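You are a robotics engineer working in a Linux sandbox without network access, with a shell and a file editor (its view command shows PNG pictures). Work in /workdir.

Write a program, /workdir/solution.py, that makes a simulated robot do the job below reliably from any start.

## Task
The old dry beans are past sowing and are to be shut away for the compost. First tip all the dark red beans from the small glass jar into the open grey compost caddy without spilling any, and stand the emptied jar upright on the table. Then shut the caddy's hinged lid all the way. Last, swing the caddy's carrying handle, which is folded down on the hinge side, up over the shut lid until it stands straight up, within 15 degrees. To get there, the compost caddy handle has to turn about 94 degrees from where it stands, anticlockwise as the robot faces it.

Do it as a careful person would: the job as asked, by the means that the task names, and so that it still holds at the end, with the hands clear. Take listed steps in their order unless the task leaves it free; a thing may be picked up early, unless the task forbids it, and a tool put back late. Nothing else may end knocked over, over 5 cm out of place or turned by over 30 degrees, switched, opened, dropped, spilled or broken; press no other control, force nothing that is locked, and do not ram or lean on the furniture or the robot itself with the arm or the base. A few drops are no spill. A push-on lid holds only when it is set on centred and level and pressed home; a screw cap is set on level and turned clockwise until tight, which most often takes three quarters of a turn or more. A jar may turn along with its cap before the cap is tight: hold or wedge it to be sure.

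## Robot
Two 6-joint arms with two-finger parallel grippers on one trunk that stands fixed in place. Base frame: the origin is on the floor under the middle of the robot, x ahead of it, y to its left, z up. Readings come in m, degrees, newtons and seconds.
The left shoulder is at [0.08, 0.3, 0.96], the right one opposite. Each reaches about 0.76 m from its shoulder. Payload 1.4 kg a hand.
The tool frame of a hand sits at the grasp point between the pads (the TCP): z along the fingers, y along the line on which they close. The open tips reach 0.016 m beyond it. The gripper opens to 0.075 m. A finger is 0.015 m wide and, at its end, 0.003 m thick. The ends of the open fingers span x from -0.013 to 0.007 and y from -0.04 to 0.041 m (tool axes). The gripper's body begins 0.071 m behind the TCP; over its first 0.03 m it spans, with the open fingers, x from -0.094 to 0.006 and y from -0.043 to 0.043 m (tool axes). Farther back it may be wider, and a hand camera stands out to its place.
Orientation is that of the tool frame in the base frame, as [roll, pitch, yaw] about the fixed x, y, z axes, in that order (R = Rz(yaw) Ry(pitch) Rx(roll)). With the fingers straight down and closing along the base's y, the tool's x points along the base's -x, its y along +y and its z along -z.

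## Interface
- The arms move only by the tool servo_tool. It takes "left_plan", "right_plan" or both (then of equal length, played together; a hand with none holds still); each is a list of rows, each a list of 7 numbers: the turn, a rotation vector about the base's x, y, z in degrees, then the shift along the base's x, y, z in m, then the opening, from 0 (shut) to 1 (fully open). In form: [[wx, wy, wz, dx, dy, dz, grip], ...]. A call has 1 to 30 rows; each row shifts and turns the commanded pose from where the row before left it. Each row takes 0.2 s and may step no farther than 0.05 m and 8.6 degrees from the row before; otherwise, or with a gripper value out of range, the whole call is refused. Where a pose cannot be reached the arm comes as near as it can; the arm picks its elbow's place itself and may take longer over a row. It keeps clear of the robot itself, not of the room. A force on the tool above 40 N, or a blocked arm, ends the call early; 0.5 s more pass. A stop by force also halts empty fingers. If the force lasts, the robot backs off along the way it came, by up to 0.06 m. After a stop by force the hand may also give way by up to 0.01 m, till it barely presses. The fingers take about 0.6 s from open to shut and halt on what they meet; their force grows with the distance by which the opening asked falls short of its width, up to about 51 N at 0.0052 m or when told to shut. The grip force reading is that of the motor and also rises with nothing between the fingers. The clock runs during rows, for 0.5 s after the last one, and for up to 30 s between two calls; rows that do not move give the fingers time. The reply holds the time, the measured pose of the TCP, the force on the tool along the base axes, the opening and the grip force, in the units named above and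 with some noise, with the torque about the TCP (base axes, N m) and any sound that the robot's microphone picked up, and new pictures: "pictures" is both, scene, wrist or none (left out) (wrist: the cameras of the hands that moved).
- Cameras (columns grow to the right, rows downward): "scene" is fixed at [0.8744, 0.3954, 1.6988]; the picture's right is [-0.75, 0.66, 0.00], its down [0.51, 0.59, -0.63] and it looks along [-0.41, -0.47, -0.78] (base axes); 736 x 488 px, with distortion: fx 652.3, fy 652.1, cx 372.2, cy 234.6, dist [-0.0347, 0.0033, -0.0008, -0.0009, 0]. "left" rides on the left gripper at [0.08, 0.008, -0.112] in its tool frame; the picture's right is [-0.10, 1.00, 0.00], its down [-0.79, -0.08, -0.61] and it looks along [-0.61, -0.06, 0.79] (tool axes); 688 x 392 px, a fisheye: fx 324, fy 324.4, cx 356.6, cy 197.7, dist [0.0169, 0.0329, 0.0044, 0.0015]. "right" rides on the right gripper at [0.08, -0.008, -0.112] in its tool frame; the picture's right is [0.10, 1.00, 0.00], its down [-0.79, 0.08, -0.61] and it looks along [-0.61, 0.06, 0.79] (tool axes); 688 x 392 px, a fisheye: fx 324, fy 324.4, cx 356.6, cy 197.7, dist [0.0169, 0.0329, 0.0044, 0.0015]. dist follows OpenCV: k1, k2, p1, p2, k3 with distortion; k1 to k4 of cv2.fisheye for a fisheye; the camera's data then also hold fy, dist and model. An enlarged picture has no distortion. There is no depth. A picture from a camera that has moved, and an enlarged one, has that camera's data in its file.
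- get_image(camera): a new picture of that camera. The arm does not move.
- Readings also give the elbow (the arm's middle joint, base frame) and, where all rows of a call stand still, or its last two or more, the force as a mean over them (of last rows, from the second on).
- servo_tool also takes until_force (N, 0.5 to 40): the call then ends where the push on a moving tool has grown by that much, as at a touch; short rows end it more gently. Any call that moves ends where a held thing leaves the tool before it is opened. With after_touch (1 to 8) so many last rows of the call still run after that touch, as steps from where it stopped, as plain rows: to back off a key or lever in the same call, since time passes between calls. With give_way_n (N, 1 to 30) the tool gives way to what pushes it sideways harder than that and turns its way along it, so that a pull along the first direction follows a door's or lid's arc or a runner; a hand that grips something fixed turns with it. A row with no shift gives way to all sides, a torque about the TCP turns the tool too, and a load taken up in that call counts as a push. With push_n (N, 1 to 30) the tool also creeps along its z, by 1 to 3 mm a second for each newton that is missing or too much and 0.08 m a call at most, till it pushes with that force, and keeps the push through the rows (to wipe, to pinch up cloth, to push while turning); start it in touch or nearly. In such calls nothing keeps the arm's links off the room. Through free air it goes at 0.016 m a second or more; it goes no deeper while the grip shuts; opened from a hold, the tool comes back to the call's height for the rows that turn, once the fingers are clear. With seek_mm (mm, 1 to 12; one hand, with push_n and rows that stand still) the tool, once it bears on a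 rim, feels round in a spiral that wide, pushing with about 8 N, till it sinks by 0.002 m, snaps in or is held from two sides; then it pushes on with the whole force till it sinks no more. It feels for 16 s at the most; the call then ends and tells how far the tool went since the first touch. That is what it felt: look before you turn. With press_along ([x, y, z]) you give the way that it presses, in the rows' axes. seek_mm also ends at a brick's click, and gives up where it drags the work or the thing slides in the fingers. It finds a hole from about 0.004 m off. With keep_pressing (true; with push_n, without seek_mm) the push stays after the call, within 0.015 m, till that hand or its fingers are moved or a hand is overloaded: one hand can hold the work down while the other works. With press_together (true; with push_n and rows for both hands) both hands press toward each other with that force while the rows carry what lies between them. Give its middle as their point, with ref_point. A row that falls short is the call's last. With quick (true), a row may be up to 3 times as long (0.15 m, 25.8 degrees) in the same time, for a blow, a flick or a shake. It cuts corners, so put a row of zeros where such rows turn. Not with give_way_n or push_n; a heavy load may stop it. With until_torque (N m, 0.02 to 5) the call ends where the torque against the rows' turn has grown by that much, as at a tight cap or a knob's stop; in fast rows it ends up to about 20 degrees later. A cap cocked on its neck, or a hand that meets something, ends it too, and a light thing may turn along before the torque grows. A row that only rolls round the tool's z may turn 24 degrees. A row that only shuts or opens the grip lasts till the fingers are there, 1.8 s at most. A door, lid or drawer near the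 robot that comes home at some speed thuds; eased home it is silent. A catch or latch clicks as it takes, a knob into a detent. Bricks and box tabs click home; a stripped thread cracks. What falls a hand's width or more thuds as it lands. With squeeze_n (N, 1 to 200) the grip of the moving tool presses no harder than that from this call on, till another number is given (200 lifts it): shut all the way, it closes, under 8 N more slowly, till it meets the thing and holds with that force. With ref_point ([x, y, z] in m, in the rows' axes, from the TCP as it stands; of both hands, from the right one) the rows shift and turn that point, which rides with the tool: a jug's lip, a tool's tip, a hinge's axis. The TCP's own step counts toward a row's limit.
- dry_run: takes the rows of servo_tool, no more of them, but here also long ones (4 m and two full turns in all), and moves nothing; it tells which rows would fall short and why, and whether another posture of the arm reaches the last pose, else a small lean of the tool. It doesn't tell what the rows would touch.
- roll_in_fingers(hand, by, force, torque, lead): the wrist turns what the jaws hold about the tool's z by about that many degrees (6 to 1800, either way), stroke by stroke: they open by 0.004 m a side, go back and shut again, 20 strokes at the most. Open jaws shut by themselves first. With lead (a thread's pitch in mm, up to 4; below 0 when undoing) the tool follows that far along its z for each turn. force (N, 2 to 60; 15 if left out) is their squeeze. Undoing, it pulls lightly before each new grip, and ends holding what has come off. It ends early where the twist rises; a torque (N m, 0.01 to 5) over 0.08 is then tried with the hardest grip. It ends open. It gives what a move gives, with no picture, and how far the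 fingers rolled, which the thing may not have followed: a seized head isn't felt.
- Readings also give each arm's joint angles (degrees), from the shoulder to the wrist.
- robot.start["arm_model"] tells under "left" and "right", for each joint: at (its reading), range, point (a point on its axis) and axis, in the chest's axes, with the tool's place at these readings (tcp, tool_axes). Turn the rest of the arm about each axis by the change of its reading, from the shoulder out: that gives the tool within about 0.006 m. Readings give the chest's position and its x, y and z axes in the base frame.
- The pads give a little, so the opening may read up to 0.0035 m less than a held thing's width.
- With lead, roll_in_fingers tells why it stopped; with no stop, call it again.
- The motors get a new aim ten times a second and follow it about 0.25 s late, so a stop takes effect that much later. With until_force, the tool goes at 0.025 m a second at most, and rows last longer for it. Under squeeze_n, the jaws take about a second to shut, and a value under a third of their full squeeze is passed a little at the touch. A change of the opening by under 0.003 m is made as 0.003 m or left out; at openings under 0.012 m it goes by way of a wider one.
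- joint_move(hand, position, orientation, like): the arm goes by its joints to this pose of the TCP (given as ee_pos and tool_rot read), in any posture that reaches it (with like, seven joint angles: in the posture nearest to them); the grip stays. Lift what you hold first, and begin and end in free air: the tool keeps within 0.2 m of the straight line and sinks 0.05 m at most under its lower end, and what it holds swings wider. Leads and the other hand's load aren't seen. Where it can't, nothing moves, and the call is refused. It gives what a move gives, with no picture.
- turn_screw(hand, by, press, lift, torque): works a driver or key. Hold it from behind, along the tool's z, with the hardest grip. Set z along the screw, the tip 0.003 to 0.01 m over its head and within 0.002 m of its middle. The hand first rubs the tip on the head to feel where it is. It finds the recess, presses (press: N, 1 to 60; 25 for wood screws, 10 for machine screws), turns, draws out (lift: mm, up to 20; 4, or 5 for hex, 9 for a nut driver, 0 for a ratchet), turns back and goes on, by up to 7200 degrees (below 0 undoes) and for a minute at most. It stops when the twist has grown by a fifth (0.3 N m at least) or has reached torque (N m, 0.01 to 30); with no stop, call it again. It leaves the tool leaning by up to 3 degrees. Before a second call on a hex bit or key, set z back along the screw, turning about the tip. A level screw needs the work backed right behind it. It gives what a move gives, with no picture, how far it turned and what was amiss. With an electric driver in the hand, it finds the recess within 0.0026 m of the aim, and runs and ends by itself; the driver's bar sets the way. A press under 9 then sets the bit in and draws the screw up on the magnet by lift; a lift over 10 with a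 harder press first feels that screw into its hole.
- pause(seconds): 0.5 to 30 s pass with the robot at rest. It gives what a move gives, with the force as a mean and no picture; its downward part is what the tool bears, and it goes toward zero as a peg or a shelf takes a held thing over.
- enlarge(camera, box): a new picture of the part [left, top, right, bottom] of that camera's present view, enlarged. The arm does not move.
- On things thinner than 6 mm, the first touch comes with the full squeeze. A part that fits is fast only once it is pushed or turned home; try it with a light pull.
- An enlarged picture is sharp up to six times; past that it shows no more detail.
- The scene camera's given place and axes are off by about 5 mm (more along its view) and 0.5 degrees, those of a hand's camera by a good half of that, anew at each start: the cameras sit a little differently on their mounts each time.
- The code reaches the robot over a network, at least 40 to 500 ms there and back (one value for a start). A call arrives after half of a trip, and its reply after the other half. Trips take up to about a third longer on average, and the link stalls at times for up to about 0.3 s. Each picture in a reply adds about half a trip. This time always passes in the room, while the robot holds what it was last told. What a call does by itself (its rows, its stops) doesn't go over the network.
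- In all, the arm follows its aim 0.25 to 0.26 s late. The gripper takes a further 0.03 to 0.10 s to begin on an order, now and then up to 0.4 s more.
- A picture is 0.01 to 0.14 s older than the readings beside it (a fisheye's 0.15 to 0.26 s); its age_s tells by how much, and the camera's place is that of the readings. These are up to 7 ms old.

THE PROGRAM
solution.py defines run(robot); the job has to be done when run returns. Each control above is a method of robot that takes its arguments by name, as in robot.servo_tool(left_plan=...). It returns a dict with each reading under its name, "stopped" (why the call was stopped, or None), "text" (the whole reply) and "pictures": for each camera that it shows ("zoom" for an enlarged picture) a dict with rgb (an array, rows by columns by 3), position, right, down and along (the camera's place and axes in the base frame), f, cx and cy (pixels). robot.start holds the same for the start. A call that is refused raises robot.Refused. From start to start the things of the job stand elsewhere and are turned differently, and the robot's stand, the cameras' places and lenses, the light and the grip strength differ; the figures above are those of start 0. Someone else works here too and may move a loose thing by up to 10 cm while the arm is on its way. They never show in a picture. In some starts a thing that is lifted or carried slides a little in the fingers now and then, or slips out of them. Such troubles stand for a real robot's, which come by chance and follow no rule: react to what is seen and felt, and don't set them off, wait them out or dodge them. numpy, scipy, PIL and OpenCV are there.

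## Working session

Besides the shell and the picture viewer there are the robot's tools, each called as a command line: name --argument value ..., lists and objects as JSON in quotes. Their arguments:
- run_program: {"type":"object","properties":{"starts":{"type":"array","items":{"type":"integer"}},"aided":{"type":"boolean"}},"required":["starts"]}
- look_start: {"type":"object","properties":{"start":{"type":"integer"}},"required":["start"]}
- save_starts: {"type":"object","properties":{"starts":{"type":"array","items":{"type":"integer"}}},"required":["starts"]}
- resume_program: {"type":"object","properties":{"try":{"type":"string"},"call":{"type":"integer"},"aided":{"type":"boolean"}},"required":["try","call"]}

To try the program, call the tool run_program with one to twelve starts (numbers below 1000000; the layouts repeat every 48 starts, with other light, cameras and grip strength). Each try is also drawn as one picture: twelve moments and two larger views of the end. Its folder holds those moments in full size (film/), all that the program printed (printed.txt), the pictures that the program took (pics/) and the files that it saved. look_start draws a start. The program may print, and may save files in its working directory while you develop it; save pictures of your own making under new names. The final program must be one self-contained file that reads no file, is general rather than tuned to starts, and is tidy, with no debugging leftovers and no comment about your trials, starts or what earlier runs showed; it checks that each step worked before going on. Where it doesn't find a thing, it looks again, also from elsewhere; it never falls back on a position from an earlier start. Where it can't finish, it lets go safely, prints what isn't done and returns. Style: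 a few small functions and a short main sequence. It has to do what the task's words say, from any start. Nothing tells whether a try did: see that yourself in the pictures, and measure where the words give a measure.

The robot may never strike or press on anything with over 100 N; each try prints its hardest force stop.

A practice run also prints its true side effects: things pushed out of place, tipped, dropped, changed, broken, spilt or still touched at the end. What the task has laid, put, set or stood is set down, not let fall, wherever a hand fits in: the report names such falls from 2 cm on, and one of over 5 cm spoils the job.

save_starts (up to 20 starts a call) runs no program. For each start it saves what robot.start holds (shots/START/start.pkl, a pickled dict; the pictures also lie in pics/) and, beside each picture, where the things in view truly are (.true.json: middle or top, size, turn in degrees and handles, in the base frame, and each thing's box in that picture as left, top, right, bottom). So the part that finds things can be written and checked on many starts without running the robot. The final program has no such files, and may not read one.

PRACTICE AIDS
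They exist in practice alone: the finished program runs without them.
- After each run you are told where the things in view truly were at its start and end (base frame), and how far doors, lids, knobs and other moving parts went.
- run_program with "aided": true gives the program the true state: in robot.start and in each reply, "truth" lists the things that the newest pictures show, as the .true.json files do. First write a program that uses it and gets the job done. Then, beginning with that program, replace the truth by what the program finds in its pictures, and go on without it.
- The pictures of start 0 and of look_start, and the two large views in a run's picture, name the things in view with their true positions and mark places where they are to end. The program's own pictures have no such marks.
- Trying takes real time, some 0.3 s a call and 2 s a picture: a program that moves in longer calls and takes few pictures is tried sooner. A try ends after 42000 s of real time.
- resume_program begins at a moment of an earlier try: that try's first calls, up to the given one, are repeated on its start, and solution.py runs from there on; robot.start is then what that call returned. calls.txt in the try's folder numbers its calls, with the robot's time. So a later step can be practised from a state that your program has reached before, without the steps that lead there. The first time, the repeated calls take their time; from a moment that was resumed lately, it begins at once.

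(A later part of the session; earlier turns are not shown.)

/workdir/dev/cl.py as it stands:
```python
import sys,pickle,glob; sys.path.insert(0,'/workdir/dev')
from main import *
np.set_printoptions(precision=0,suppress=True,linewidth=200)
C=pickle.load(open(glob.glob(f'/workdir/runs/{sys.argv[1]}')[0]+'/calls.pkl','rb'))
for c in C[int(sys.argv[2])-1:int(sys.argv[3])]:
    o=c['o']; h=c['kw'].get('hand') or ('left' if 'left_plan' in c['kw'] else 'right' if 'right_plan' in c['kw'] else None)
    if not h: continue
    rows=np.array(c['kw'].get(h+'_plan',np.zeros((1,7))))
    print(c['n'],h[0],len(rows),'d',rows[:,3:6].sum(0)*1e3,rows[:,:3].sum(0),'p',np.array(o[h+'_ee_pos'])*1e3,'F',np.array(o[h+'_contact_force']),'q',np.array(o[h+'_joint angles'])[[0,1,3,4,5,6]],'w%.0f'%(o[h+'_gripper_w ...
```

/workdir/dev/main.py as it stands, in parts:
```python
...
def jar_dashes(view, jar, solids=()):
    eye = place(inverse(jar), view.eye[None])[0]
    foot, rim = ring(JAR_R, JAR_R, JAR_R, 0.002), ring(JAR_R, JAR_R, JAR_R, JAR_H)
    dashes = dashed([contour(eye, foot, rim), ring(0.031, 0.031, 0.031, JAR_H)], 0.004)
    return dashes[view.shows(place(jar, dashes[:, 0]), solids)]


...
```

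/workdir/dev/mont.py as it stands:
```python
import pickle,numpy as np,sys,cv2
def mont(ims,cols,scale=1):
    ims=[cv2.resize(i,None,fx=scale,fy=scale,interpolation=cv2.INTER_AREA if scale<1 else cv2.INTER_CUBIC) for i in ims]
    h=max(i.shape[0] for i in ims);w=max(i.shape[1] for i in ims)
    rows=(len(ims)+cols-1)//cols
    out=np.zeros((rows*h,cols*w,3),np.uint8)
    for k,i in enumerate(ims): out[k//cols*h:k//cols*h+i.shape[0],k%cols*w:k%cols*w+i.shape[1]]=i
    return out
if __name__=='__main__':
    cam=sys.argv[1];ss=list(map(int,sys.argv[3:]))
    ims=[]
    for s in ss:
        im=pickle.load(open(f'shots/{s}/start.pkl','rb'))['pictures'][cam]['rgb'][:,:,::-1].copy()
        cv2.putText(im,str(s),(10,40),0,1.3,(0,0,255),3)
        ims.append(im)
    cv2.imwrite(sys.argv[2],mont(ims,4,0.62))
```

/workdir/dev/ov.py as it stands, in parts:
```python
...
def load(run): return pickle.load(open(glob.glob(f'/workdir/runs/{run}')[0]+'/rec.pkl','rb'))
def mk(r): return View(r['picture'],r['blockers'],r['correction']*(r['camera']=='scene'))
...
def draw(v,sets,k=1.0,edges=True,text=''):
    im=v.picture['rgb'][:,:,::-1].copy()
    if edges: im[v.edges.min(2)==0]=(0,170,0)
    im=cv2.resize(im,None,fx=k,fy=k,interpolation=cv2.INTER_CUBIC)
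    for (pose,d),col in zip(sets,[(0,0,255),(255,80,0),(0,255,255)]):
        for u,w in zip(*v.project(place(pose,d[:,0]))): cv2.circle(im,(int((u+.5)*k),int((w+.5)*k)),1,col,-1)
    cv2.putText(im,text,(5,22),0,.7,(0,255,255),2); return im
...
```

```bash
cd /workdir/dev; python cl.py 021_start22 5 37; python - <<'E'
from ov import *
ims=[]
for r in load('021_start22'):
    if r['camera']!='scene' and r['fits']:
        v=mk(r); g,f,sc=r['fits'][0]; print(r['n'],np.degrees(f[:2,2]),sc)
        ims.append(draw(v,[(f,jar_dashes(v,f))],1.2,False,text='%d %.2f'%(r['n'],sc)))
cv2.imwrite('v.png',mont(ims[:4],2))
L=pickle.load(open('layouts.pkl','rb')); print(sorted([(round(float(np.hypot(l['jar'][0]-.06,l['jar'][1]+.3)),3),s) for s,l in L.items()])[-14:])
E
```

```text
6 r 3 d [0. 0. 0.] [0. 0. 0.] p [ 227. -466. 1168.] F [-1. -0.  3.] q [-44. -60. 130.  26.  90.   0.] w75   
7 r 24 d [ 430.  168. -252.] [14. 34. 45.] p [ 658. -301.  920.] F [-8. -0. -0.] q [-0. 44. 68. 21. 90.  0.] w75   
10 r 9 d [ 64.  -1. -80.] [  0. -25.  -0.] p [ 721. -301.  841.] F [-3. -0.  1.] q [ -0.  57.  82. -30.  90.   0.] w75   
11 r 3 d [10.  0. 18.] [ 0. -0.  0.] p [ 731. -301.  858.] F [-7.  0. -1.] q [ -0.  56.  79. -27.  90.   0.] w75   
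12 r 2 d [ 1.  0. -3.] [-0.  0.  0.] p [ 730. -300.  856.] F [-6. -0.  2.] q [ -0.  57.  79. -27.  90.   0.] w75   
14 r 5 d [39.  2. -7.] [-0.  0.  0.] p [ 772. -300.  854.] F [-9. -0.  1.] q [  0.  67.  59. -18.  90.   0.] w75   
15 r 2 d [-1.  1. -5.] [-0.  0. -0.] p [ 771. -298.  847.] F [-11.  -1.   3.] q [  0.  67.  59. -18.  90.  -0.] w75   
17 r 5 d [ 37.   2. -11.] [-0. -0.  0.] p [ 812. -294.  850.] F [-12.   0.   4.] q [ 0. 85. 24. -2. 90.  0.] w75   
18 r 2 d [ -3.  -2. -12.] [ 0.  2. -0.] p [ 815. -296.  858.] F [-27.  -1.   9.] q [ 0. 85. 22. -2. 90.  0.] w75   
19 r 2 d [ -4.  -1. -13.] [0. 2. 0.] p [ 800. -296.  801.] F [-0. -1. -3.] q [ 0. 88. 26. -1. 90.  0.] w75   
20 r 2 d [ 0. -1. -0.] [ 0. -0. -0.] p [ 807. -296.  830.] F [-0.  0. -0.] q [ 0. 85. 26. -3. 90.  0.] w75   
21 r 2 d [0. 0. 0.] [ 0. -0. -0.] p [ 806. -297.  827.] F [14.  0. -4.] q [ 0. 85. 26. -3. 90.  0.] w75   
22 r 2 d [-0.  0. -0.] [-0.  0.  0.] p [ 805. -297.  824.] F [ 7.  0. -2.] q [ 0. 86. 27. -3. 90.  0.] w75   
23 r 2 d [-0.  0. -0.] [-0.  0.  0.] p [ 805. -296.  824.] F [-4.  1. -1.] q [ 0. 85. 27. -3. 90.  0.] w75   
25 r 2 d [-0. -0. -1.] [ 0. -0. -0.] p [ 807. -296.  832.] F [-4.  0.  1.] q [ 0. 85. 26. -3. 90.  0.] w75   
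26 r 2 d [ 0. -1. -0.] [-0.  0.  0.] p [ 808. -297.  839.] F [-14.  -0.   2.] q [ 0. 85. 26. -3. 90.  0.] w75   
27 r 2 d [-0. -0. -0.] [-0.  0. -0.] p [ 808. -297.  837.] F [-16.   1.   2.] q [ 0. 85. 26. -3. 90.  0.] w75   
28 r 3 d [0. 0. 0.] [0. 0. 0.] p [ 809. -296.  838.] F [-4.  0.  1.] q [ 0. 85. 25. -3. 90. -0.] w66   
30 r 12 d [ 9.  1. 54.] [-0. -6.  0.] p [ 806. -295.  824.] F [15.  1. -3.] q [ 0. 86. 26. -3. 90. -0.] w66 5 (right hand): the force on the tool passed   
32 r 27 d [-85. 191. 418.] [ 24. -24.  10.] p [ 811. -290.  852.] F [-1.  0. -1.] q [ 1. 84. 25. -2. 90.  0.] w66 9 (right hand): the force on the tool passed   
34 r 26 d [-97. 189. 394.] [ 27. -21.   8.] p [ 802. -276.  835.] F [13. -0. -2.] q [ 2. 84. 27.  0. 90.  2.] w66 11 (right hand): the force on the tool passed  
36 r 26 d [-98. 171. 410.] [ 27. -22.   3.] p [ 796. -261.  858.] F [-6.  1. -1.] q [ 3. 81. 25.  6. 91.  5.] w66 12 (right hand): the force on the tool passed  
9 [-0.1 -1.3] 0.7559143836173968
13 [ 0.3 -0.8] 0.8301504275828572
16 [-1.  -1.4] 0.7570834880841851
24 [ 0.7 -0.5] 0.847969332445367
29 [-1.3 -1.2] 0.9577960511428143
[(0.712, 21), (0.721, 18), (0.722, 33), (0.73, 9), (0.746, 2), (0.747, 6), (0.753, 10), (0.753, 11), (0.754, 29), (0.758, 24), (0.759, 34), (0.76, 4), (0.76, 22), (0.765, 20)]
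```

View /workdir/dev/v.png

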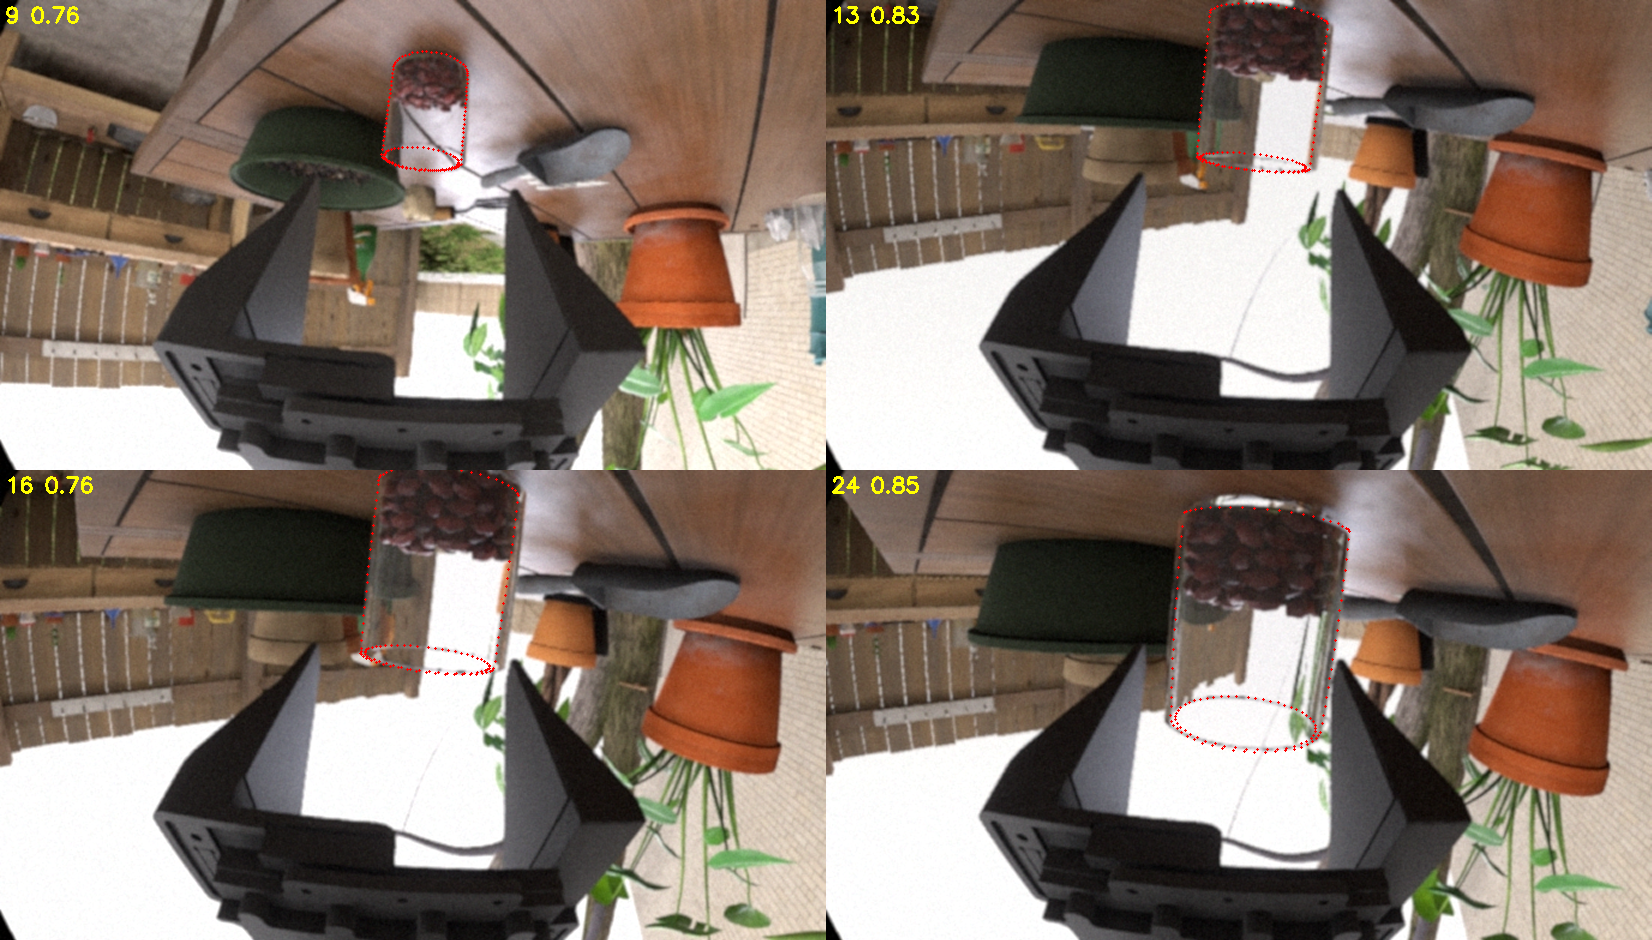

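```bash
cd /workdir/dev; wc -l src/*.py; cat src/a_base.py src/b_vision.py
```

```text
  218 src/a_base.py
  209 src/b_vision.py
  194 src/c_plan.py
  392 src/d_motion.py
 1013 total
"""Tip the beans into the compost caddy, shut its lid and stand its handle up."""
import cv2
import numpy as np
from scipy.spatial.transform import Rotation

X, Y, UP = np.eye(3)
rad = np.radians
RNG = np.random.default_rng(0)

# The things of the job (m). The caddy's frame stands on the table, with x toward the lid's hinge.
TABLE = 0.74
JAR_R, JAR_H = 0.033, 0.085
RIM, HINGE, PIVOT = 0.188, (0.095, 0, 0.189), (0, 0, 0.16)
HANDLE_R, HANDLE_W, HANDLE_BEND = 0.127, 0.112, 0.015
LID_OPEN, HANDLE_DOWN = rad(108), rad(-94)
POUR_FROM, POUR_TO = rad(66), rad(121)

# The arms. A posture is (base yaw, shoulder, elbow, wrist pitch, wrist yaw, roll).
BASE = {"left": np.array([0.06, 0.3, 0.96]), "right": np.array([0.06, -0.3, 0.96])}
PARK = {"left": rad([45, -60, 130, 25, 0, 0]), "right": rad([-45, -60, 130, 25, 0, 0])}
OFFSET, UPPER, FORE, LINK, CRANK = 0.02, 0.264, 0.2522, 0.074, rad(13.76)
TCP = np.array([0.044, 0, 0.1663])
LOW, HIGH = rad([-140, -88, 17, -88, -88, -118]), rad([140, 118, 175, 88, 88, 118])
STIFFNESS = np.array([80, 80, 80, 10, 10, 10])
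OPEN = 0.075


class Hitch(Exception):
    """A step didn't work, and may be tried again; the message says what was seen or felt."""


# ---------------------------------------------------------------- poses (4 x 4, any number at once)

def dot(a, b):
    return (a * b).sum(-1)


def unit(v):
    return v / (np.linalg.norm(v, axis=-1, keepdims=True) + 1e-12)


def frame(position=(0, 0, 0), axes=np.eye(3)):
    position, axes = np.asarray(position, float), np.asarray(axes, float)
    pose = np.zeros(np.broadcast_shapes(position.shape[:-1], axes.shape[:-2]) + (4, 4))
    pose[..., :3, :3], pose[..., :3, 3], pose[..., 3, 3] = axes, position, 1
    return pose


def shift(x=0, y=0, z=0):
    return frame(np.stack(np.broadcast_arrays(x, y, z), -1))


def turn(axis, angle):
    angle = np.asarray(angle, float)[..., None, None]
    k = np.cross(np.eye(3), axis)
    return frame(axes=np.eye(3) + np.sin(angle) * k + (1 - np.cos(angle)) * (k @ k))


def inverse(pose):
    axes = np.swapaxes(pose[..., :3, :3], -1, -2)
    return frame(-(axes @ pose[..., :3, 3:])[..., 0], axes)


def place(pose, points):
    return points @ np.swapaxes(pose[..., :3, :3], -1, -2) + pose[..., None, :3, 3]


def apart(a, b):
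    return np.linalg.norm((a - b)[..., :3, 3], axis=-1)


def row(a, b):
    """The turn (degrees) and shift that lead from pose a to pose b."""
    return np.r_[Rotation.from_matrix(b[:3, :3] @ a[:3, :3].T).as_rotvec(degrees=True), (b - a)[:3, 3]]


def resample(path, at):
    return np.stack([np.interp(at, np.arange(len(path)), column) for column in np.transpose(path)], -1)


LEVEL = frame(axes=np.array([-UP, Y, X]).T)


def search(cost, low, high, chains=4, rounds=40, seeds=400, brood=32):
    """The cheapest point of a box and its cost, by an evolution strategy; cost rates many points at once."""
    low, span, n = np.array(low, float), np.subtract(high, low), len(low)

    def rate(points):
        return cost(low + span * points.reshape(-1, n)).reshape(points.shape[:-1])

    pool = RNG.random((chains, seeds, n))
    pool[0, 0] = 0.5
    mean = pool[np.arange(chains), rate(pool).argmin(1)]
    spread = np.tile(0.01 * np.eye(n), (chains, 1, 1))
    for _ in range(rounds):
        steps = RNG.normal(size=(chains, brood, n)) @ np.linalg.cholesky(spread).swapaxes(1, 2)
        trial = np.clip(mean[:, None] + steps, 0, 1)
        trial[:, 0] = mean
        elite = np.take_along_axis(trial, rate(trial).argsort(1)[:, :brood // 4, None], 1)
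        moves = elite - mean[:, None]
        spread = 0.75 * spread + moves.swapaxes(1, 2) @ moves / brood + 1e-9 * np.eye(n)
        mean = elite.mean(1)
    costs = rate(mean)
    return low + span * mean[costs.argmin()], costs.min()


# ---------------------------------------------------------------- the arm's model

def chain(hand, q):
    """The frames of upper arm, forearm, wrist and tool in posture q."""
    upper = frame(BASE[hand]) @ turn(UP, q[..., 0]) @ shift(OFFSET) @ turn(Y, q[..., 1])
    fore = upper @ shift(z=UPPER) @ turn(Y, q[..., 2] - CRANK)
    wrist = fore @ shift(z=FORE) @ turn(Y, q[..., 3] + CRANK) @ shift(z=LINK)
    return upper, fore, wrist, wrist @ turn(X, -q[..., 4]) @ turn(UP, q[..., 5]) @ frame(TCP)


def tool_at(hand, q):
    return chain(hand, q)[-1]


def solve(hand, pose):
    """The posture for a tool pose, and how much reach is left there."""
    x, z = pose[..., :3, 0], pose[..., :3, 2]
    wrist = pose[..., :3, 3] - pose[..., :3, :3] @ TCP - BASE[hand]
    out = unit(wrist * [1, 1, 0])
    pitch = np.arctan2(-z[..., 2], dot(z, out)) + np.pi / 2
    under = np.cos(pitch)[..., None] * out - np.sin(pitch)[..., None] * UP
    r, h = dot(wrist, out) - OFFSET - LINK * np.sin(pitch), wrist[..., 2] - LINK * np.cos(pitch)
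    bend = np.arccos(np.clip((r * r + h * h - UPPER**2 - FORE**2) / (2 * UPPER * FORE), -1, np.cos(rad(6))))
    lean = np.arctan2(r, h) - np.arctan2(FORE * np.sin(bend), UPPER + FORE * np.cos(bend))
    q = [np.arctan2(wrist[..., 1], wrist[..., 0]), lean, bend + CRANK, pitch - lean - bend - CRANK,
         np.arcsin(np.clip(dot(z, np.cross(UP, out)), -1, 1)), np.arctan2(dot(x, np.cross(z, under)), dot(x, under))]
    return np.stack(q, -1), UPPER + FORE - np.hypot(r, h)


def posture(hand, pose):
    return solve(hand, pose)[0]


# Balls (x, y, z, radius) that fill each part in its own frame.
FINGER = np.array([[0, 1, 10, 5], [-8, 2, 4, 5], [1, 3, -4, 6], [-14, 4, -8, 7], [-2, 6, -18, 8], [-22, 7, -22, 9],
                   [-6, 10, -36, 12], [-34, 11, -38, 13], [-10, 15, -58, 18], [-44, 15, -58, 18], [-78, 16, -64, 18]]) / 1e3
PALM = np.array([[x, y, -83, 17] for x in (-8, -44, -80) for y in (-32, 0, 32)] + [[-44, 0, z, 33] for z in (-112, -145, -178)]
                + [[-82, 0, -110, 20], [5, 0, -128, 14], [30, 0, -128, 14], [55, 0, -128, 14], [88, 0, -123, 19]]) / 1e3
WRIST = np.array([[-64, 0, 0, 42], [-10, 0, -72, 48], [-50, 0, -60, 36]]) / 1e3
FOREARM = np.array([[0, 0, 0, 48], [-25, 0, 50, 42], [-22, 0, 100, 38], [-15, 0, 150, 38], [-8, 0, 200, 38]]) / 1e3
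UPPERARM = np.array([[0, 0, z, 42] for z in (90, 150, 210)]) / 1e3
TIPS = 16


def hand_balls(width, jar=None):
    """The balls of the hand, the fingertips' first, and of a jar held at that pose in the tool frame."""
    fingers = np.stack([(FINGER + [0, width / 2, 0, 0]) * [1, side, 1, 1] for side in (1, -1)], 1).reshape(-1, 4)
    held = [] if jar is None else [np.c_[place(jar, np.outer([0.015, 0.07], UP)), [0.036, 0.036]]]
    return np.vstack([fingers, PALM, *held])


def arm_balls(hand, q, shape):
    parts = [UPPERARM, FOREARM, WRIST, shape][::-1]
    centres = [place(pose, part[:, :3]) for pose, part in zip(chain(hand, q)[::-1], parts)]
    return np.concatenate(centres, -2).astype(np.float32), np.vstack(parts)[:, 3].astype(np.float32)


# ---------------------------------------------------------------- the room's model

def slab(pose, half, corner=0.0):
    """A solid: a box about a pose, its upright edges rounded."""
    return inverse(pose).astype(np.float32), np.float32(half), np.float32(corner)


def distance(points, solid):
    to_local, half, corner = solid
    d = np.abs(place(to_local, points)) - half
    a, b, up = d[..., 0] + corner, d[..., 1] + corner, d[..., 2]
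    flat = np.hypot(np.maximum(a, 0), np.maximum(b, 0)) + np.minimum(np.maximum(a, b), 0) - corner
    return np.hypot(np.maximum(flat, 0), np.maximum(up, 0)) + np.minimum(np.maximum(flat, up), 0)


def standing(x, y, yaw=0):
    return shift(x, y, TABLE) @ turn(UP, yaw)


def lid_frame(caddy, angle):
    return caddy @ frame(HINGE) @ turn(Y, angle)


def handle_frame(caddy, angle):
    return caddy @ frame(PIVOT) @ turn(Y, -angle)


def strap(u):
    """A frame on the handle's strap, u along it from the middle, in the handle's frame; z points inward."""
    straight, sign = HANDLE_W - HANDLE_BEND, np.sign(u)
    bend = np.clip((np.abs(u) - straight) / HANDLE_BEND, 0, np.pi / 2)
    rest = np.maximum(np.abs(u) - straight - HANDLE_BEND * np.pi / 2, 0)
    return (shift(0, np.clip(u, -straight, straight), HANDLE_R - HANDLE_BEND) @ turn(X, -sign * bend)
            @ shift(0, sign * rest, HANDLE_BEND) @ turn(X, np.pi))


def body_solids(caddy):
    return [slab(caddy @ shift(z=RIM / 2), (0.095, 0.108, RIM / 2), 0.032)]


def lid_solids(caddy, angle, thick=0.014):
    return [slab(lid_frame(caddy, angle) @ shift(-0.098, 0, 0.013 - thick / 2), (0.098, 0.108, thick / 2), 0.032)]


def handle_solids(caddy, angle):
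    return [slab(handle_frame(caddy, angle) @ shift(z=HANDLE_R / 2), (0.006, HANDLE_W + 0.003, HANDLE_R / 2 + 0.003))]


def jar_solids(jar):
    return [slab(jar @ shift(z=JAR_H / 2), (JAR_R, JAR_R, JAR_H / 2), JAR_R)]


TABLE_TOP = slab(shift(z=TABLE - 0.5), (3, 3, 0.5))
TRUNK = [slab(shift(0.02, 0, 0.84), (0.11, 0.42, 0.04)), slab(shift(z=1.4), (0.04, 0.04, 0.5), 0.04)]
PLANTS = slab(shift(0.6, 0.92, 0.5), (1, 0.5, 0.47))
from a_base import *


# ---------------------------------------------------------------- seeing

class View:
    """A picture, with its camera and the maps that the models are matched against."""

    def __init__(self, picture, blockers=(), correction=0):
        self.picture, self.blockers = picture, blockers
        self.eye = np.array(picture["position"], float) + correction
        self.axes = np.array([picture["right"], picture["down"], picture["along"]], float)
        rgb = cv2.GaussianBlur(picture["rgb"].astype(np.float32), (0, 0), 1.0)
        r, g, b = cv2.split(rgb)
        self.red = np.clip(((r - g - 2 * np.maximum(g - b, 0)) / (r + 20) - 0.1) / 0.15, 0, 1)
        self.grey = np.clip((0.2 - (np.maximum(r, g) - b) / (rgb.max(2) + 1)) / 0.08, 0, 1)
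        self.light = np.log(rgb.mean(2) + 10)
        self.edges = self.edge_distances(np.dstack([self.light, 2 * np.log((r + 10) / (b + 10))]))

    @staticmethod
    def edge_distances(layers):
        """For eight directions, how far each pixel is from an edge that runs that way."""
        dx, dy = cv2.Sobel(layers, -1, 1, 0), cv2.Sobel(layers, -1, 0, 1)
        best = np.hypot(dx, dy).argmax(2)[..., None]
        dx, dy = (np.take_along_axis(d, best, 2)[..., 0] * 1000 for d in (dx, dy))
        strong = max(180.0, 3.0 * float(np.median(np.hypot(dx, dy))))
        edge = cv2.Canny(dx.astype(np.int16), dy.astype(np.int16), strong / 2, strong, L2gradient=True) > 0
        way = np.arctan2(dx, -dy)
        along = [edge & (np.abs(np.sin(way - k * np.pi / 8)) < 0.33) for k in range(8)]
        return np.stack([cv2.distanceTransform((~a).astype(np.uint8), cv2.DIST_L2, 5) for a in along], -1)

    def project(self, points):
        p = self.picture
        x, y, z = np.moveaxis((points - self.eye) @ self.axes.T, -1, 0)
        r = np.hypot(x, y) + 1e-9
        if p.get("model") == "fisheye":
            angle = np.arctan2(r, z)
            scale = angle * np.polyval([*p["dist"][::-1], 1], np.minimum(angle, 1.3) ** 2) / r
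        else:
            z = np.maximum(z, 1e-3)
            scale = np.polyval([*p.get("dist", [0, 0])[1::-1], 1], np.minimum(r / z, 1) ** 2) / z
        return p["cx"] + p["f"] * x * scale, p["cy"] + p.get("fy", p["f"]) * y * scale

    def pick(self, layer, pixels, *more, outside=0.0):
        u, v = (np.rint(c).astype(int) for c in pixels)
        rows, columns = layer.shape[:2]
        inside = (u >= 0) & (u < columns) & (v >= 0) & (v < rows)
        return np.where(inside, layer[(v.clip(0, rows - 1), u.clip(0, columns - 1), *more)], outside)

    def pixels_per_metre(self, point):
        return self.picture["f"] / np.linalg.norm(point - self.eye)

    def shows(self, points, solids=()):
        """Which points lie in the picture, and behind neither the robot nor the solids."""
        way = unit(self.eye - points)
        seen = self.pick(self.light, self.project(points)) > 0
        reach = np.linalg.norm(self.eye - points, axis=-1, keepdims=True)
        for centres, radii in self.blockers:
            offsets = centres - points[:, None]
            along = np.clip(dot(offsets, way[:, None]), 0, reach)
            beside = np.linalg.norm(offsets - along[..., None] * way[:, None], axis=-1) > radii
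            seen &= (beside | (np.linalg.norm(centres - self.eye, axis=-1) < 0.04)).all(1)
        ray = points[:, None] + np.minimum(np.arange(0.008, 0.35, 0.008), reach)[..., None] * way[:, None]
        for solid in solids:
            seen &= distance(ray, solid).min(1) > 0
        return seen

    def match(self, poses, dashes, tolerance):
        """For each pose, the share of a model's dashes that lie on edges of the picture."""
        (u, v), (u2, v2) = (self.project(place(poses, dashes[:, end])) for end in (0, 1))
        way = np.rint(np.arctan2(v2 - v, u2 - u) * 8 / np.pi).astype(int) % 8
        off = self.pick(self.edges, (u, v), way, outside=99)
        scale = tolerance * self.pixels_per_metre(poses[..., :3, 3].reshape(-1, 3).mean(0))
        return (1 / (1 + (off / scale) ** 2)).sum(-1) / max(len(dashes), 20)

    def mean(self, layer, poses, points):
        return self.pick(layer, self.project(place(poses, points))).mean(-1)


def ring(half_x, half_y, corner, z):
    """A closed, level, rounded rectangle."""
    angles = np.concatenate([np.linspace(k, k + 1, 7) for k in range(4)]) * np.pi / 2
    signs = np.repeat([[1, 1], [-1, 1], [-1, -1], [1, -1]], 7, 0)
    flat = signs * [half_x - corner, half_y - corner] + corner * np.c_[np.cos(angles), np.sin(angles)]
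    return np.c_[np.vstack([flat, flat[:1]]), np.full(29, z)]


def contour(eye, *rings):
    """The outline, seen from the eye, of the convex body that the rings span."""
    cloud = np.vstack(rings)
    ahead = unit(cloud.mean(0) - eye)
    side = unit(np.cross(ahead, UP))
    flat = (cloud - eye) @ np.array([side, np.cross(ahead, side)]).T / dot(cloud - eye, ahead)[:, None]
    corners = cv2.convexHull(flat.astype(np.float32), returnPoints=False)[:, 0]
    return cloud[np.r_[corners, corners[0]]]


def dashed(lines, spacing):
    """Evenly spaced short dashes, each a pair of points, along some lines."""
    dashes = []
    for line in lines:
        run = np.r_[0, np.cumsum(np.linalg.norm(np.diff(line, axis=0), axis=1))]
        at = np.arange(spacing / 3, run[-1] - 0.002, spacing)[:, None] + [0, 0.002]
        dashes.append(np.stack([np.interp(at, run, c) for c in line.T], -1))
    return np.vstack(dashes)


def fit(view, pose, dashes_at, slack, swivel, bonus=lambda poses: 0):
    """The pose near a guess at which a model matches best, and its score.

    The model may shift by slack and turn by swivel (each along its x, y, z); the second pass is a finer one.
    """
    for share, tolerance in ((1, 0.004), (0.3, 0.0015)):
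        dashes = dashes_at(pose)
        if len(dashes) < 8:
            return pose, 0.0
        middle = frame(dashes[:, 0].mean(0))

        def moved(v):
            return pose @ middle @ frame(v[..., :3], Rotation.from_rotvec(v[..., 3:]).as_matrix()) @ inverse(middle)

        def cost(v):
            poses = moved(v)
            return 0.02 * ((v / (box + 1e-9)) ** 2).sum(-1) - view.match(poses, dashes, tolerance) - bonus(poses)

        box = share * np.r_[slack, swivel]
        v, price = search(cost, -box, box, chains=2, rounds=18)
        pose = moved(v)
    return pose, -price


def handle_lines(eye, angle):
    """Both edges of the handle's strap, seen from the eye, in the caddy's frame."""
    at = handle_frame(frame(), angle) @ strap(np.linspace(-0.225, 0.225, 91))
    across = unit(np.cross(at[:, :3, 1], eye - at[:, :3, 3]))
    half = np.hypot(0.006 * dot(across, at[:, :3, 0]), 0.003 * dot(across, at[:, :3, 2]))[:, None]
    return [at[:, :3, 3] + half * across, at[:, :3, 3] - half * across]


def caddy_dashes(view, caddy, lid, handle, spacing=0.012, body=True):
    """The edges of the caddy that show in this view, in its own frame; the handle's if its angle is given."""
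    eye = place(inverse(caddy), view.eye[None])[0]
    cover = lid_frame(frame(), lid) @ shift(-0.095)
    lines = [] if handle is None else handle_lines(eye, handle)
    if body:
        lines += [contour(eye, ring(0.075, 0.088, 0.028, 0.002), ring(0.089, 0.102, 0.03, 0.178)),
                  contour(eye, place(cover, ring(0.095, 0.108, 0.036, 0.001)), place(cover, ring(0.093, 0.106, 0.036, 0.009))),
                  contour(eye, ring(0.095, 0.108, 0.036, 0.181), ring(0.095, 0.108, 0.036, 0.186)), ring(0.087, 0.1, 0.028, RIM)]
    solids = [slab(caddy @ shift(z=0.09), (0.07, 0.083, 0.09), 0.026), slab(caddy @ shift(z=0.176), (0.089, 0.102, 0.009), 0.03),
              slab(caddy @ cover @ shift(z=0.005), (0.091, 0.104, 0.006), 0.034)]
    dashes = dashed(lines, spacing)
    return dashes[view.shows(place(caddy, dashes[:, 0]), solids)]


def fit_caddy(view, caddy, lid, handle):
    return fit(view, caddy, lambda pose: caddy_dashes(view, pose, lid, handle), [0.02, 0.02, 0], [0, 0, 0.15])


def spot_caddy(view, lid, handle):
    """The likeliest pose of the caddy anywhere before the robot, and its score."""
    x, y = (c.ravel() for c in np.meshgrid(np.arange(0.25, 0.85, 0.012), np.arange(-0.5, 0.5, 0.012)))
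    inner = np.vstack([ring(0.06, 0.06, 0.06, z)[:28:4] for z in (0.03, 0.1, 0.17)])
    grey = view.mean(view.grey, standing(x, y), inner)
    likely = np.argsort(-grey)[:max(400, (grey > 0.85).sum())]
    found, blockers, view.blockers = [], view.blockers, ()
    for yaw in rad(np.arange(0, 360, 10)):
        poses = standing(x[likely], y[likely], yaw)
        scores = view.match(poses, caddy_dashes(view, standing(0.55, 0, yaw), lid, handle, 0.02), 0.006)
        found.append((scores.max(), poses[scores.argmax()]))
    view.blockers = blockers
    found.sort(key=lambda one: -one[0])
    return max((fit_caddy(view, pose, lid, handle) for _, pose in found[:6]), key=lambda one: one[1])


BEANS = np.vstack([ring(0.02, 0.02, 0.02, z)[:28:3] for z in (0.015, 0.03)])


def jar_dashes(view, jar, solids=()):
    eye = place(inverse(jar), view.eye[None])[0]
    foot, rim = ring(JAR_R, JAR_R, JAR_R, 0.002), ring(JAR_R, JAR_R, JAR_R, JAR_H)
    dashes = dashed([contour(eye, foot, rim), ring(0.031, 0.031, 0.031, JAR_H)], 0.004)
    return dashes[view.shows(place(jar, dashes[:, 0]), solids)]


def fit_jar(view, jar, solids, slack, swivel):
    """The pose of the jar with its beans near a guess, and its score."""
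    beans = BEANS[view.shows(place(jar, BEANS), solids)]
    redness = (lambda poses: 0.4 * view.mean(view.red, poses, beans)) if len(beans) else (lambda poses: 0)
    return fit(view, jar, lambda pose: jar_dashes(view, pose, solids), slack, swivel, redness)


def spot_jar(view, solids):
    """The likeliest pose of the jar of beans anywhere on the table, and its score."""
    poses = standing(*(c.ravel() for c in np.meshgrid(np.arange(0.1, 1.0, 0.008), np.arange(-0.9, 0.7, 0.008))))
    red = view.mean(view.red, poses, BEANS)
    red[distance(poses[:, :3, 3] + 0.04 * UP, solids[0]) < 0.01] = 0
    found = [(poses[0], 0.0)]
    while red.max() > 0.15 and len(found) < 4:
        best = poses[red.argmax()]
        found.append(fit_jar(view, best, solids, [0.03, 0.03, 0], [0, 0, 0]))
        red[apart(poses, best) < 0.06] = 0
    return max(found, key=lambda one: one[1])


def handle_angle(view, caddy, lid):
    """The handle's angle at which its strap matches best, and its score."""
    angles = rad(np.arange(-98, 99, 1.5))
    scores = [view.match(caddy, caddy_dashes(view, caddy, lid, angle, 0.008, body=False), 0.002) for angle in angles]
    return angles[np.argmax(scores)], max(scores)
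```

```bash
cd /workdir/dev; cat src/c_plan.py
```

```text
from a_base import *


# ---------------------------------------------------------------- planning

def short(value, wanted, scale):
    """A cost that is about 1 at the wanted value, fades above it and climbs below it."""
    return 2 * np.logaddexp(0, (wanted - value) / scale) ** 2


def gaps(hand, q, shape, solids, touched=()):
    """The arm's distance from each solid; the fingertips don't count for the touched ones."""
    centres, radii = arm_balls(hand, q, shape)
    firsts = [0] * len(solids) + [TIPS] * len(touched)
    return np.stack([(distance(centres[..., first:, :], solid) - radii[first:]).min(-1)
                     for solid, first in zip([*solids, *touched], firsts)], -1)


def at_joint_ends(q):
    return short(np.minimum(q - LOW, HIGH - q).min(-1), rad(1), rad(1))


def strain(hand, poses, shape, solids, touched=(), clear=0.02):
    """The cost of taking the tool through poses (plans x steps): joint ends, reach, jumps and near misses."""
    q, slack = solve(hand, poses)
    cost = at_joint_ends(q) + short(slack, 0.002, 0.002) + short(gaps(hand, q, shape, solids, touched), clear, 0.008).sum(-1)
    jumps = np.abs(np.diff(q, axis=-2)).max((-1, -2), initial=0)
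    return (cost.max(-1) + cost.mean(-1)) / 2 + short(-jumps, -rad(50), rad(8))


def tilt_of(jar):
    return np.arccos(np.clip(jar[..., 2, 2], -1, 1))


def plan_route(hand, start, goal, shape, solids, jar=None):
    """Postures that lead round the solids and high over the table, a held jar never tilting far."""
    t, ends = np.linspace(0, 1, 28)[:, None], np.array([start, goal])
    bulge = 4 * t * (1 - t)

    def path(v):
        return start + (goal - start) * t + bulge * (v[..., None, :6] * (1 - t) + v[..., None, 6:] * t)

    def overtilt(q):
        if jar is None:
            return np.zeros(q.shape[:-1])
        allowed = np.maximum(np.linspace(*tilt_of(tool_at(hand, ends) @ jar), len(t)), rad(48))
        return np.maximum(tilt_of(tool_at(hand, q) @ jar) - allowed, 0)

    def cost(v):
        q = path(v)
        gap = gaps(hand, q, shape, [TABLE_TOP, *solids])
        steps = short(gap[..., 1:], 0.03, 0.012).sum(-1) + short(gap[..., 0], 0.1 * np.sqrt(bulge[:, 0]), 0.015)
        steps += 20 * np.maximum(np.maximum(LOW - q, q - HIGH), 0).sum(-1) + 1000 * np.maximum(0.008 - gap, 0).sum(-1)
        return (steps + (overtilt(q) / rad(4)) ** 2).mean(-1) + 0.5 * (v**2).sum(-1)

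    at_start, at_goal = gaps(hand, ends, shape, solids)
    needed = np.minimum(at_start - 0.005, np.clip(at_goal - 0.005, 0.002, 0.015))
    for chains in (1, 4, 8):
        q = path(search(cost, [-1.2] * 12, [1.2] * 12, chains=chains, rounds=30, seeds=30)[0])
        if (gaps(hand, q, shape, solids) > needed).all() and overtilt(q).max() < rad(8):
            return q
    raise Hitch("there is no clear way for the arm")


def backed(pose, back):
    """The tool pose drawn back from a grip on the jar, on a line that slopes up a little."""
    level = unit(pose[..., :3, 2] * [1, 1, 0])
    return frame(np.asarray(back)[..., None] * (0.2 * UP - level)) @ pose


def plan_grasp(hand, jar, solids):
    """A grip from the side, as the tool's pose in the jar's frame, and its cost."""
    def hold(v):
        yaw, pitch, height, depth = v.T
        return turn(UP, yaw) @ shift(depth, 0, height) @ turn(Y, pitch) @ LEVEL

    def cost(v):
        poses = backed((jar @ hold(v))[:, None], np.array([0.1, 0.05, 0]))
        q = posture(hand, poses[:, -1])
        low = short(gaps(hand, q, hand_balls(OPEN), [TABLE_TOP])[:, 0], 0.011, 0.004)
        odd = (((v[:, 1:] - [rad(24), 0.062, 0]) / [rad(6), 0.01, 0.006]) ** 2).sum(-1) + q[:, 4] ** 2
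        return strain(hand, poses, hand_balls(OPEN), solids) + low + odd

    v, cost = search(cost, [-2.5, rad(14), 0.05, -0.022], [2.5, rad(35), 0.076, 0.004], chains=2)
    return hold(v), cost


def jar_tipped(lip, heading, tilt, side):
    """The jar's pose when it tips that way over a lip, which lies at the angle side round its rim."""
    return frame(lip) @ turn(UP, heading) @ turn(Y, tilt) @ shift(-JAR_R, 0, -JAR_H) @ turn(UP, -side)


def landing_room(caddy, lip, heading, tilt):
    """How far inside the caddy's opening the beans fall, slow and fast ones from both edges of the stream."""
    spout = (turn(UP, heading) @ turn(Y, tilt))[..., None, :3, :3]
    edge, fast = np.array([[-1, 0], [1, 0], [-1, 1], [1, 1]]).T[..., None]
    sideways, speed = edge * spout[..., 1], fast * np.interp(tilt, rad([70, 112]), [0.2, 0.55])[..., None, None]
    start, velocity = lip[..., None, :] + 0.018 * sideways, speed * spout[..., 2] + 0.1 * sideways
    drop = np.maximum(start[..., 2] - TABLE - RIM, 0)
    time = (velocity[..., 2] + np.sqrt(velocity[..., 2] ** 2 + 2 * 9.8 * drop)) / 9.8
    return -distance(start + velocity * time[..., None], slab(caddy, (0.086, 0.099, 9), 0.025)).max(-1)


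def plan_pour(hand, caddy, jar, solids, last_tilt):
    """Tool poses that tip the jar (a pose in the tool frame) over the caddy, and their cost.

    A knot is the lip's place over the rim's middle (3), the hand's bearing and the side of the jar that
    the beans leave by, which is to lie between the fingers. The steepest knot is the hardest to reach,
    so it is found first, and the way to it is worked out backward from there.
    """
    out = caddy[:3, 3] - BASE[hand]
    shape, tool = hand_balls(2 * JAR_R, jar), inverse(jar)
    tilts = np.r_[POUR_FROM, np.linspace(rad(85), last_tilt, 4)]

    def spout(knots, tilt):
        heading = np.arctan2(out[1], out[0]) + knots[..., 3] + knots[..., 4]
        return caddy[:3, 3] + RIM * UP + knots[..., :3], heading, tilt, knots[..., 4]

    def leg(a, b, tilt_a, tilt_b, count=4):
        knots, tilt = np.linspace(a, b, count, axis=-2), np.linspace(tilt_a, tilt_b, count)
        lip, heading, _, side = pour = spout(knots, tilt)
        spill = short(landing_room(caddy, lip, heading, tilt), np.interp(tilt, rad([68, 90]), [-0.01, 0.034]), 0.008)
        spill += (side / np.interp(tilt, rad([80, 105]), rad([110, 56]))) ** 6 + 4 * knots[..., 2]
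        swing = ((a - b) ** 2) @ [10, 10, 3, 0.3, 0.3]
        return strain(hand, jar_tipped(*pour) @ tool, shape, solids, clear=0.026) + spill.mean(-1) + swing

    def refine(knots, k, neighbours, reach):
        def cost(v):
            return sum(leg(v, knots[n], tilts[k], tilts[n]) for n in neighbours)

        box = reach * np.array([0.07, 0.07, 0.13, 1, 0.8])
        knots[k], _ = search(cost, knots[k] - box, knots[k] + box, chains=2, rounds=20, seeds=150)

    plans = []
    for sign in (1, -1) * 4:
        if len(plans) > 1 and min(price for price, _ in plans) < 1.2:
            break
        ends = np.sort(sign * np.array([[0.3, 0], [2, 1.4]]), axis=0)
        last, _ = search(lambda v: leg(v, v, last_tilt, last_tilt, 1),
                         [-0.07, -0.07, 0.03, *ends[0]], [0.07, 0.07, 0.2, *ends[1]], chains=6, rounds=50)
        knots = np.tile(last, (5, 1))
        for k in (3, 2, 1, 0):
            knots[k] = knots[k + 1]
            refine(knots, k, [k + 1], 1)
        for k in (1, 2, 3, 4, 2, 1, 0):
            refine(knots, k, [n for n in (k - 1, k + 1) if 0 <= n < 5], 0.6)
        plans.append((max(leg(knots[k], knots[k + 1], tilts[k], tilts[k + 1]) for k in range(4)), knots))
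    price, knots = min(plans, key=lambda plan: plan[0])
    at = np.linspace(0, 4, 17)
    return jar_tipped(*spout(resample(knots, at), np.interp(at, range(5), tilts))) @ tool, price


def plan_lid(hand, caddy, solids):
    """Tool poses that push the lid shut with the fingertips, from behind it to near its catch, and their cost."""
    out = caddy[:3, 3] - BASE[hand]

    def poses(v, count):
        share = np.linspace(0, 1, count)
        angles = (LID_OPEN + rad(14)) * (1 - share)
        first, last = v[..., None, :5], v[..., None, 5:]
        along, across, yaw, pitch, roll = np.moveaxis(first + (last - first) * share[:, None], -1, 0)
        tip = (lid_frame(caddy, angles) @ shift(-along, across, 0.015))[..., :3, 3]
        aim = turn(UP, np.arctan2(out[1], out[0]) + yaw) @ turn(Y, pitch) @ LEVEL @ turn(UP, roll)
        return frame(tip) @ aim @ shift(z=-0.012), angles

    def cost(v):
        path, angles = poses(v, 9)
        aside = 60 * ((v[:, [0, 5]] - [0.15, 0.168]) ** 2).sum(-1) + 60 * v[:, 1] ** 2 + 200 * v[:, 6] ** 2
        swing = 0.1 * ((v[:, 2:5] - v[:, 7:]) ** 2).sum(-1) + 0.5 * np.cos(v[:, 8])
        return strain(hand, path, hand_balls(0), solids, lid_solids(caddy, angles, 0.06)) + aside + swing

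    v, price = search(cost, [0.1, -0.07, -1.6, -0.3, -2, 0.14, -0.05, -1.6, 0.3, -2],
                      [0.165, 0.07, 1.6, 1.4, 2, 0.172, 0.05, 1.6, 1.57, 2], chains=3)
    return poses(v, 16)[0], price


def plan_swing(hand, caddy, angle, solids):
    """Tool poses, in the caddy's frame, that hold the handle from that angle to upright, and their cost."""
    def poses(v, count):
        share = np.linspace(0, 1, count)
        u, flip, twist0, twist1, lean0, lean1 = v.T[..., None]
        return (handle_frame(frame(), angle * (1 - share)) @ strap(u) @ turn(Y, twist0 + (twist1 - twist0) * share)
                @ turn(X, lean0 + (lean1 - lean0) * share) @ turn(UP, np.copysign(np.pi / 2, flip)))

    def cost(v):
        path, angles = caddy @ poses(v, 7), angle * np.linspace(1, 0, 7)
        back = shift(z=np.array([-0.06, 0]))
        price = strain(hand, path, hand_balls(0.012), solids, clear=0.012)
        for end in (0, -1):
            price += strain(hand, path[:, end, None] @ back, hand_balls(0.045), solids, clear=0.012) / 2
        return price + 0.6 * (v[:, 2:4] ** 4).sum(-1) + 0.3 * (v[:, 2:] ** 2).sum(-1)

    v, price = search(cost, [-0.135, -1, -1.3, -1.3, -1, -1], [0.135, 1, 1.3, 1.3, 1, 1], chains=6, rounds=30)
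    return poses(v, 16), price
```

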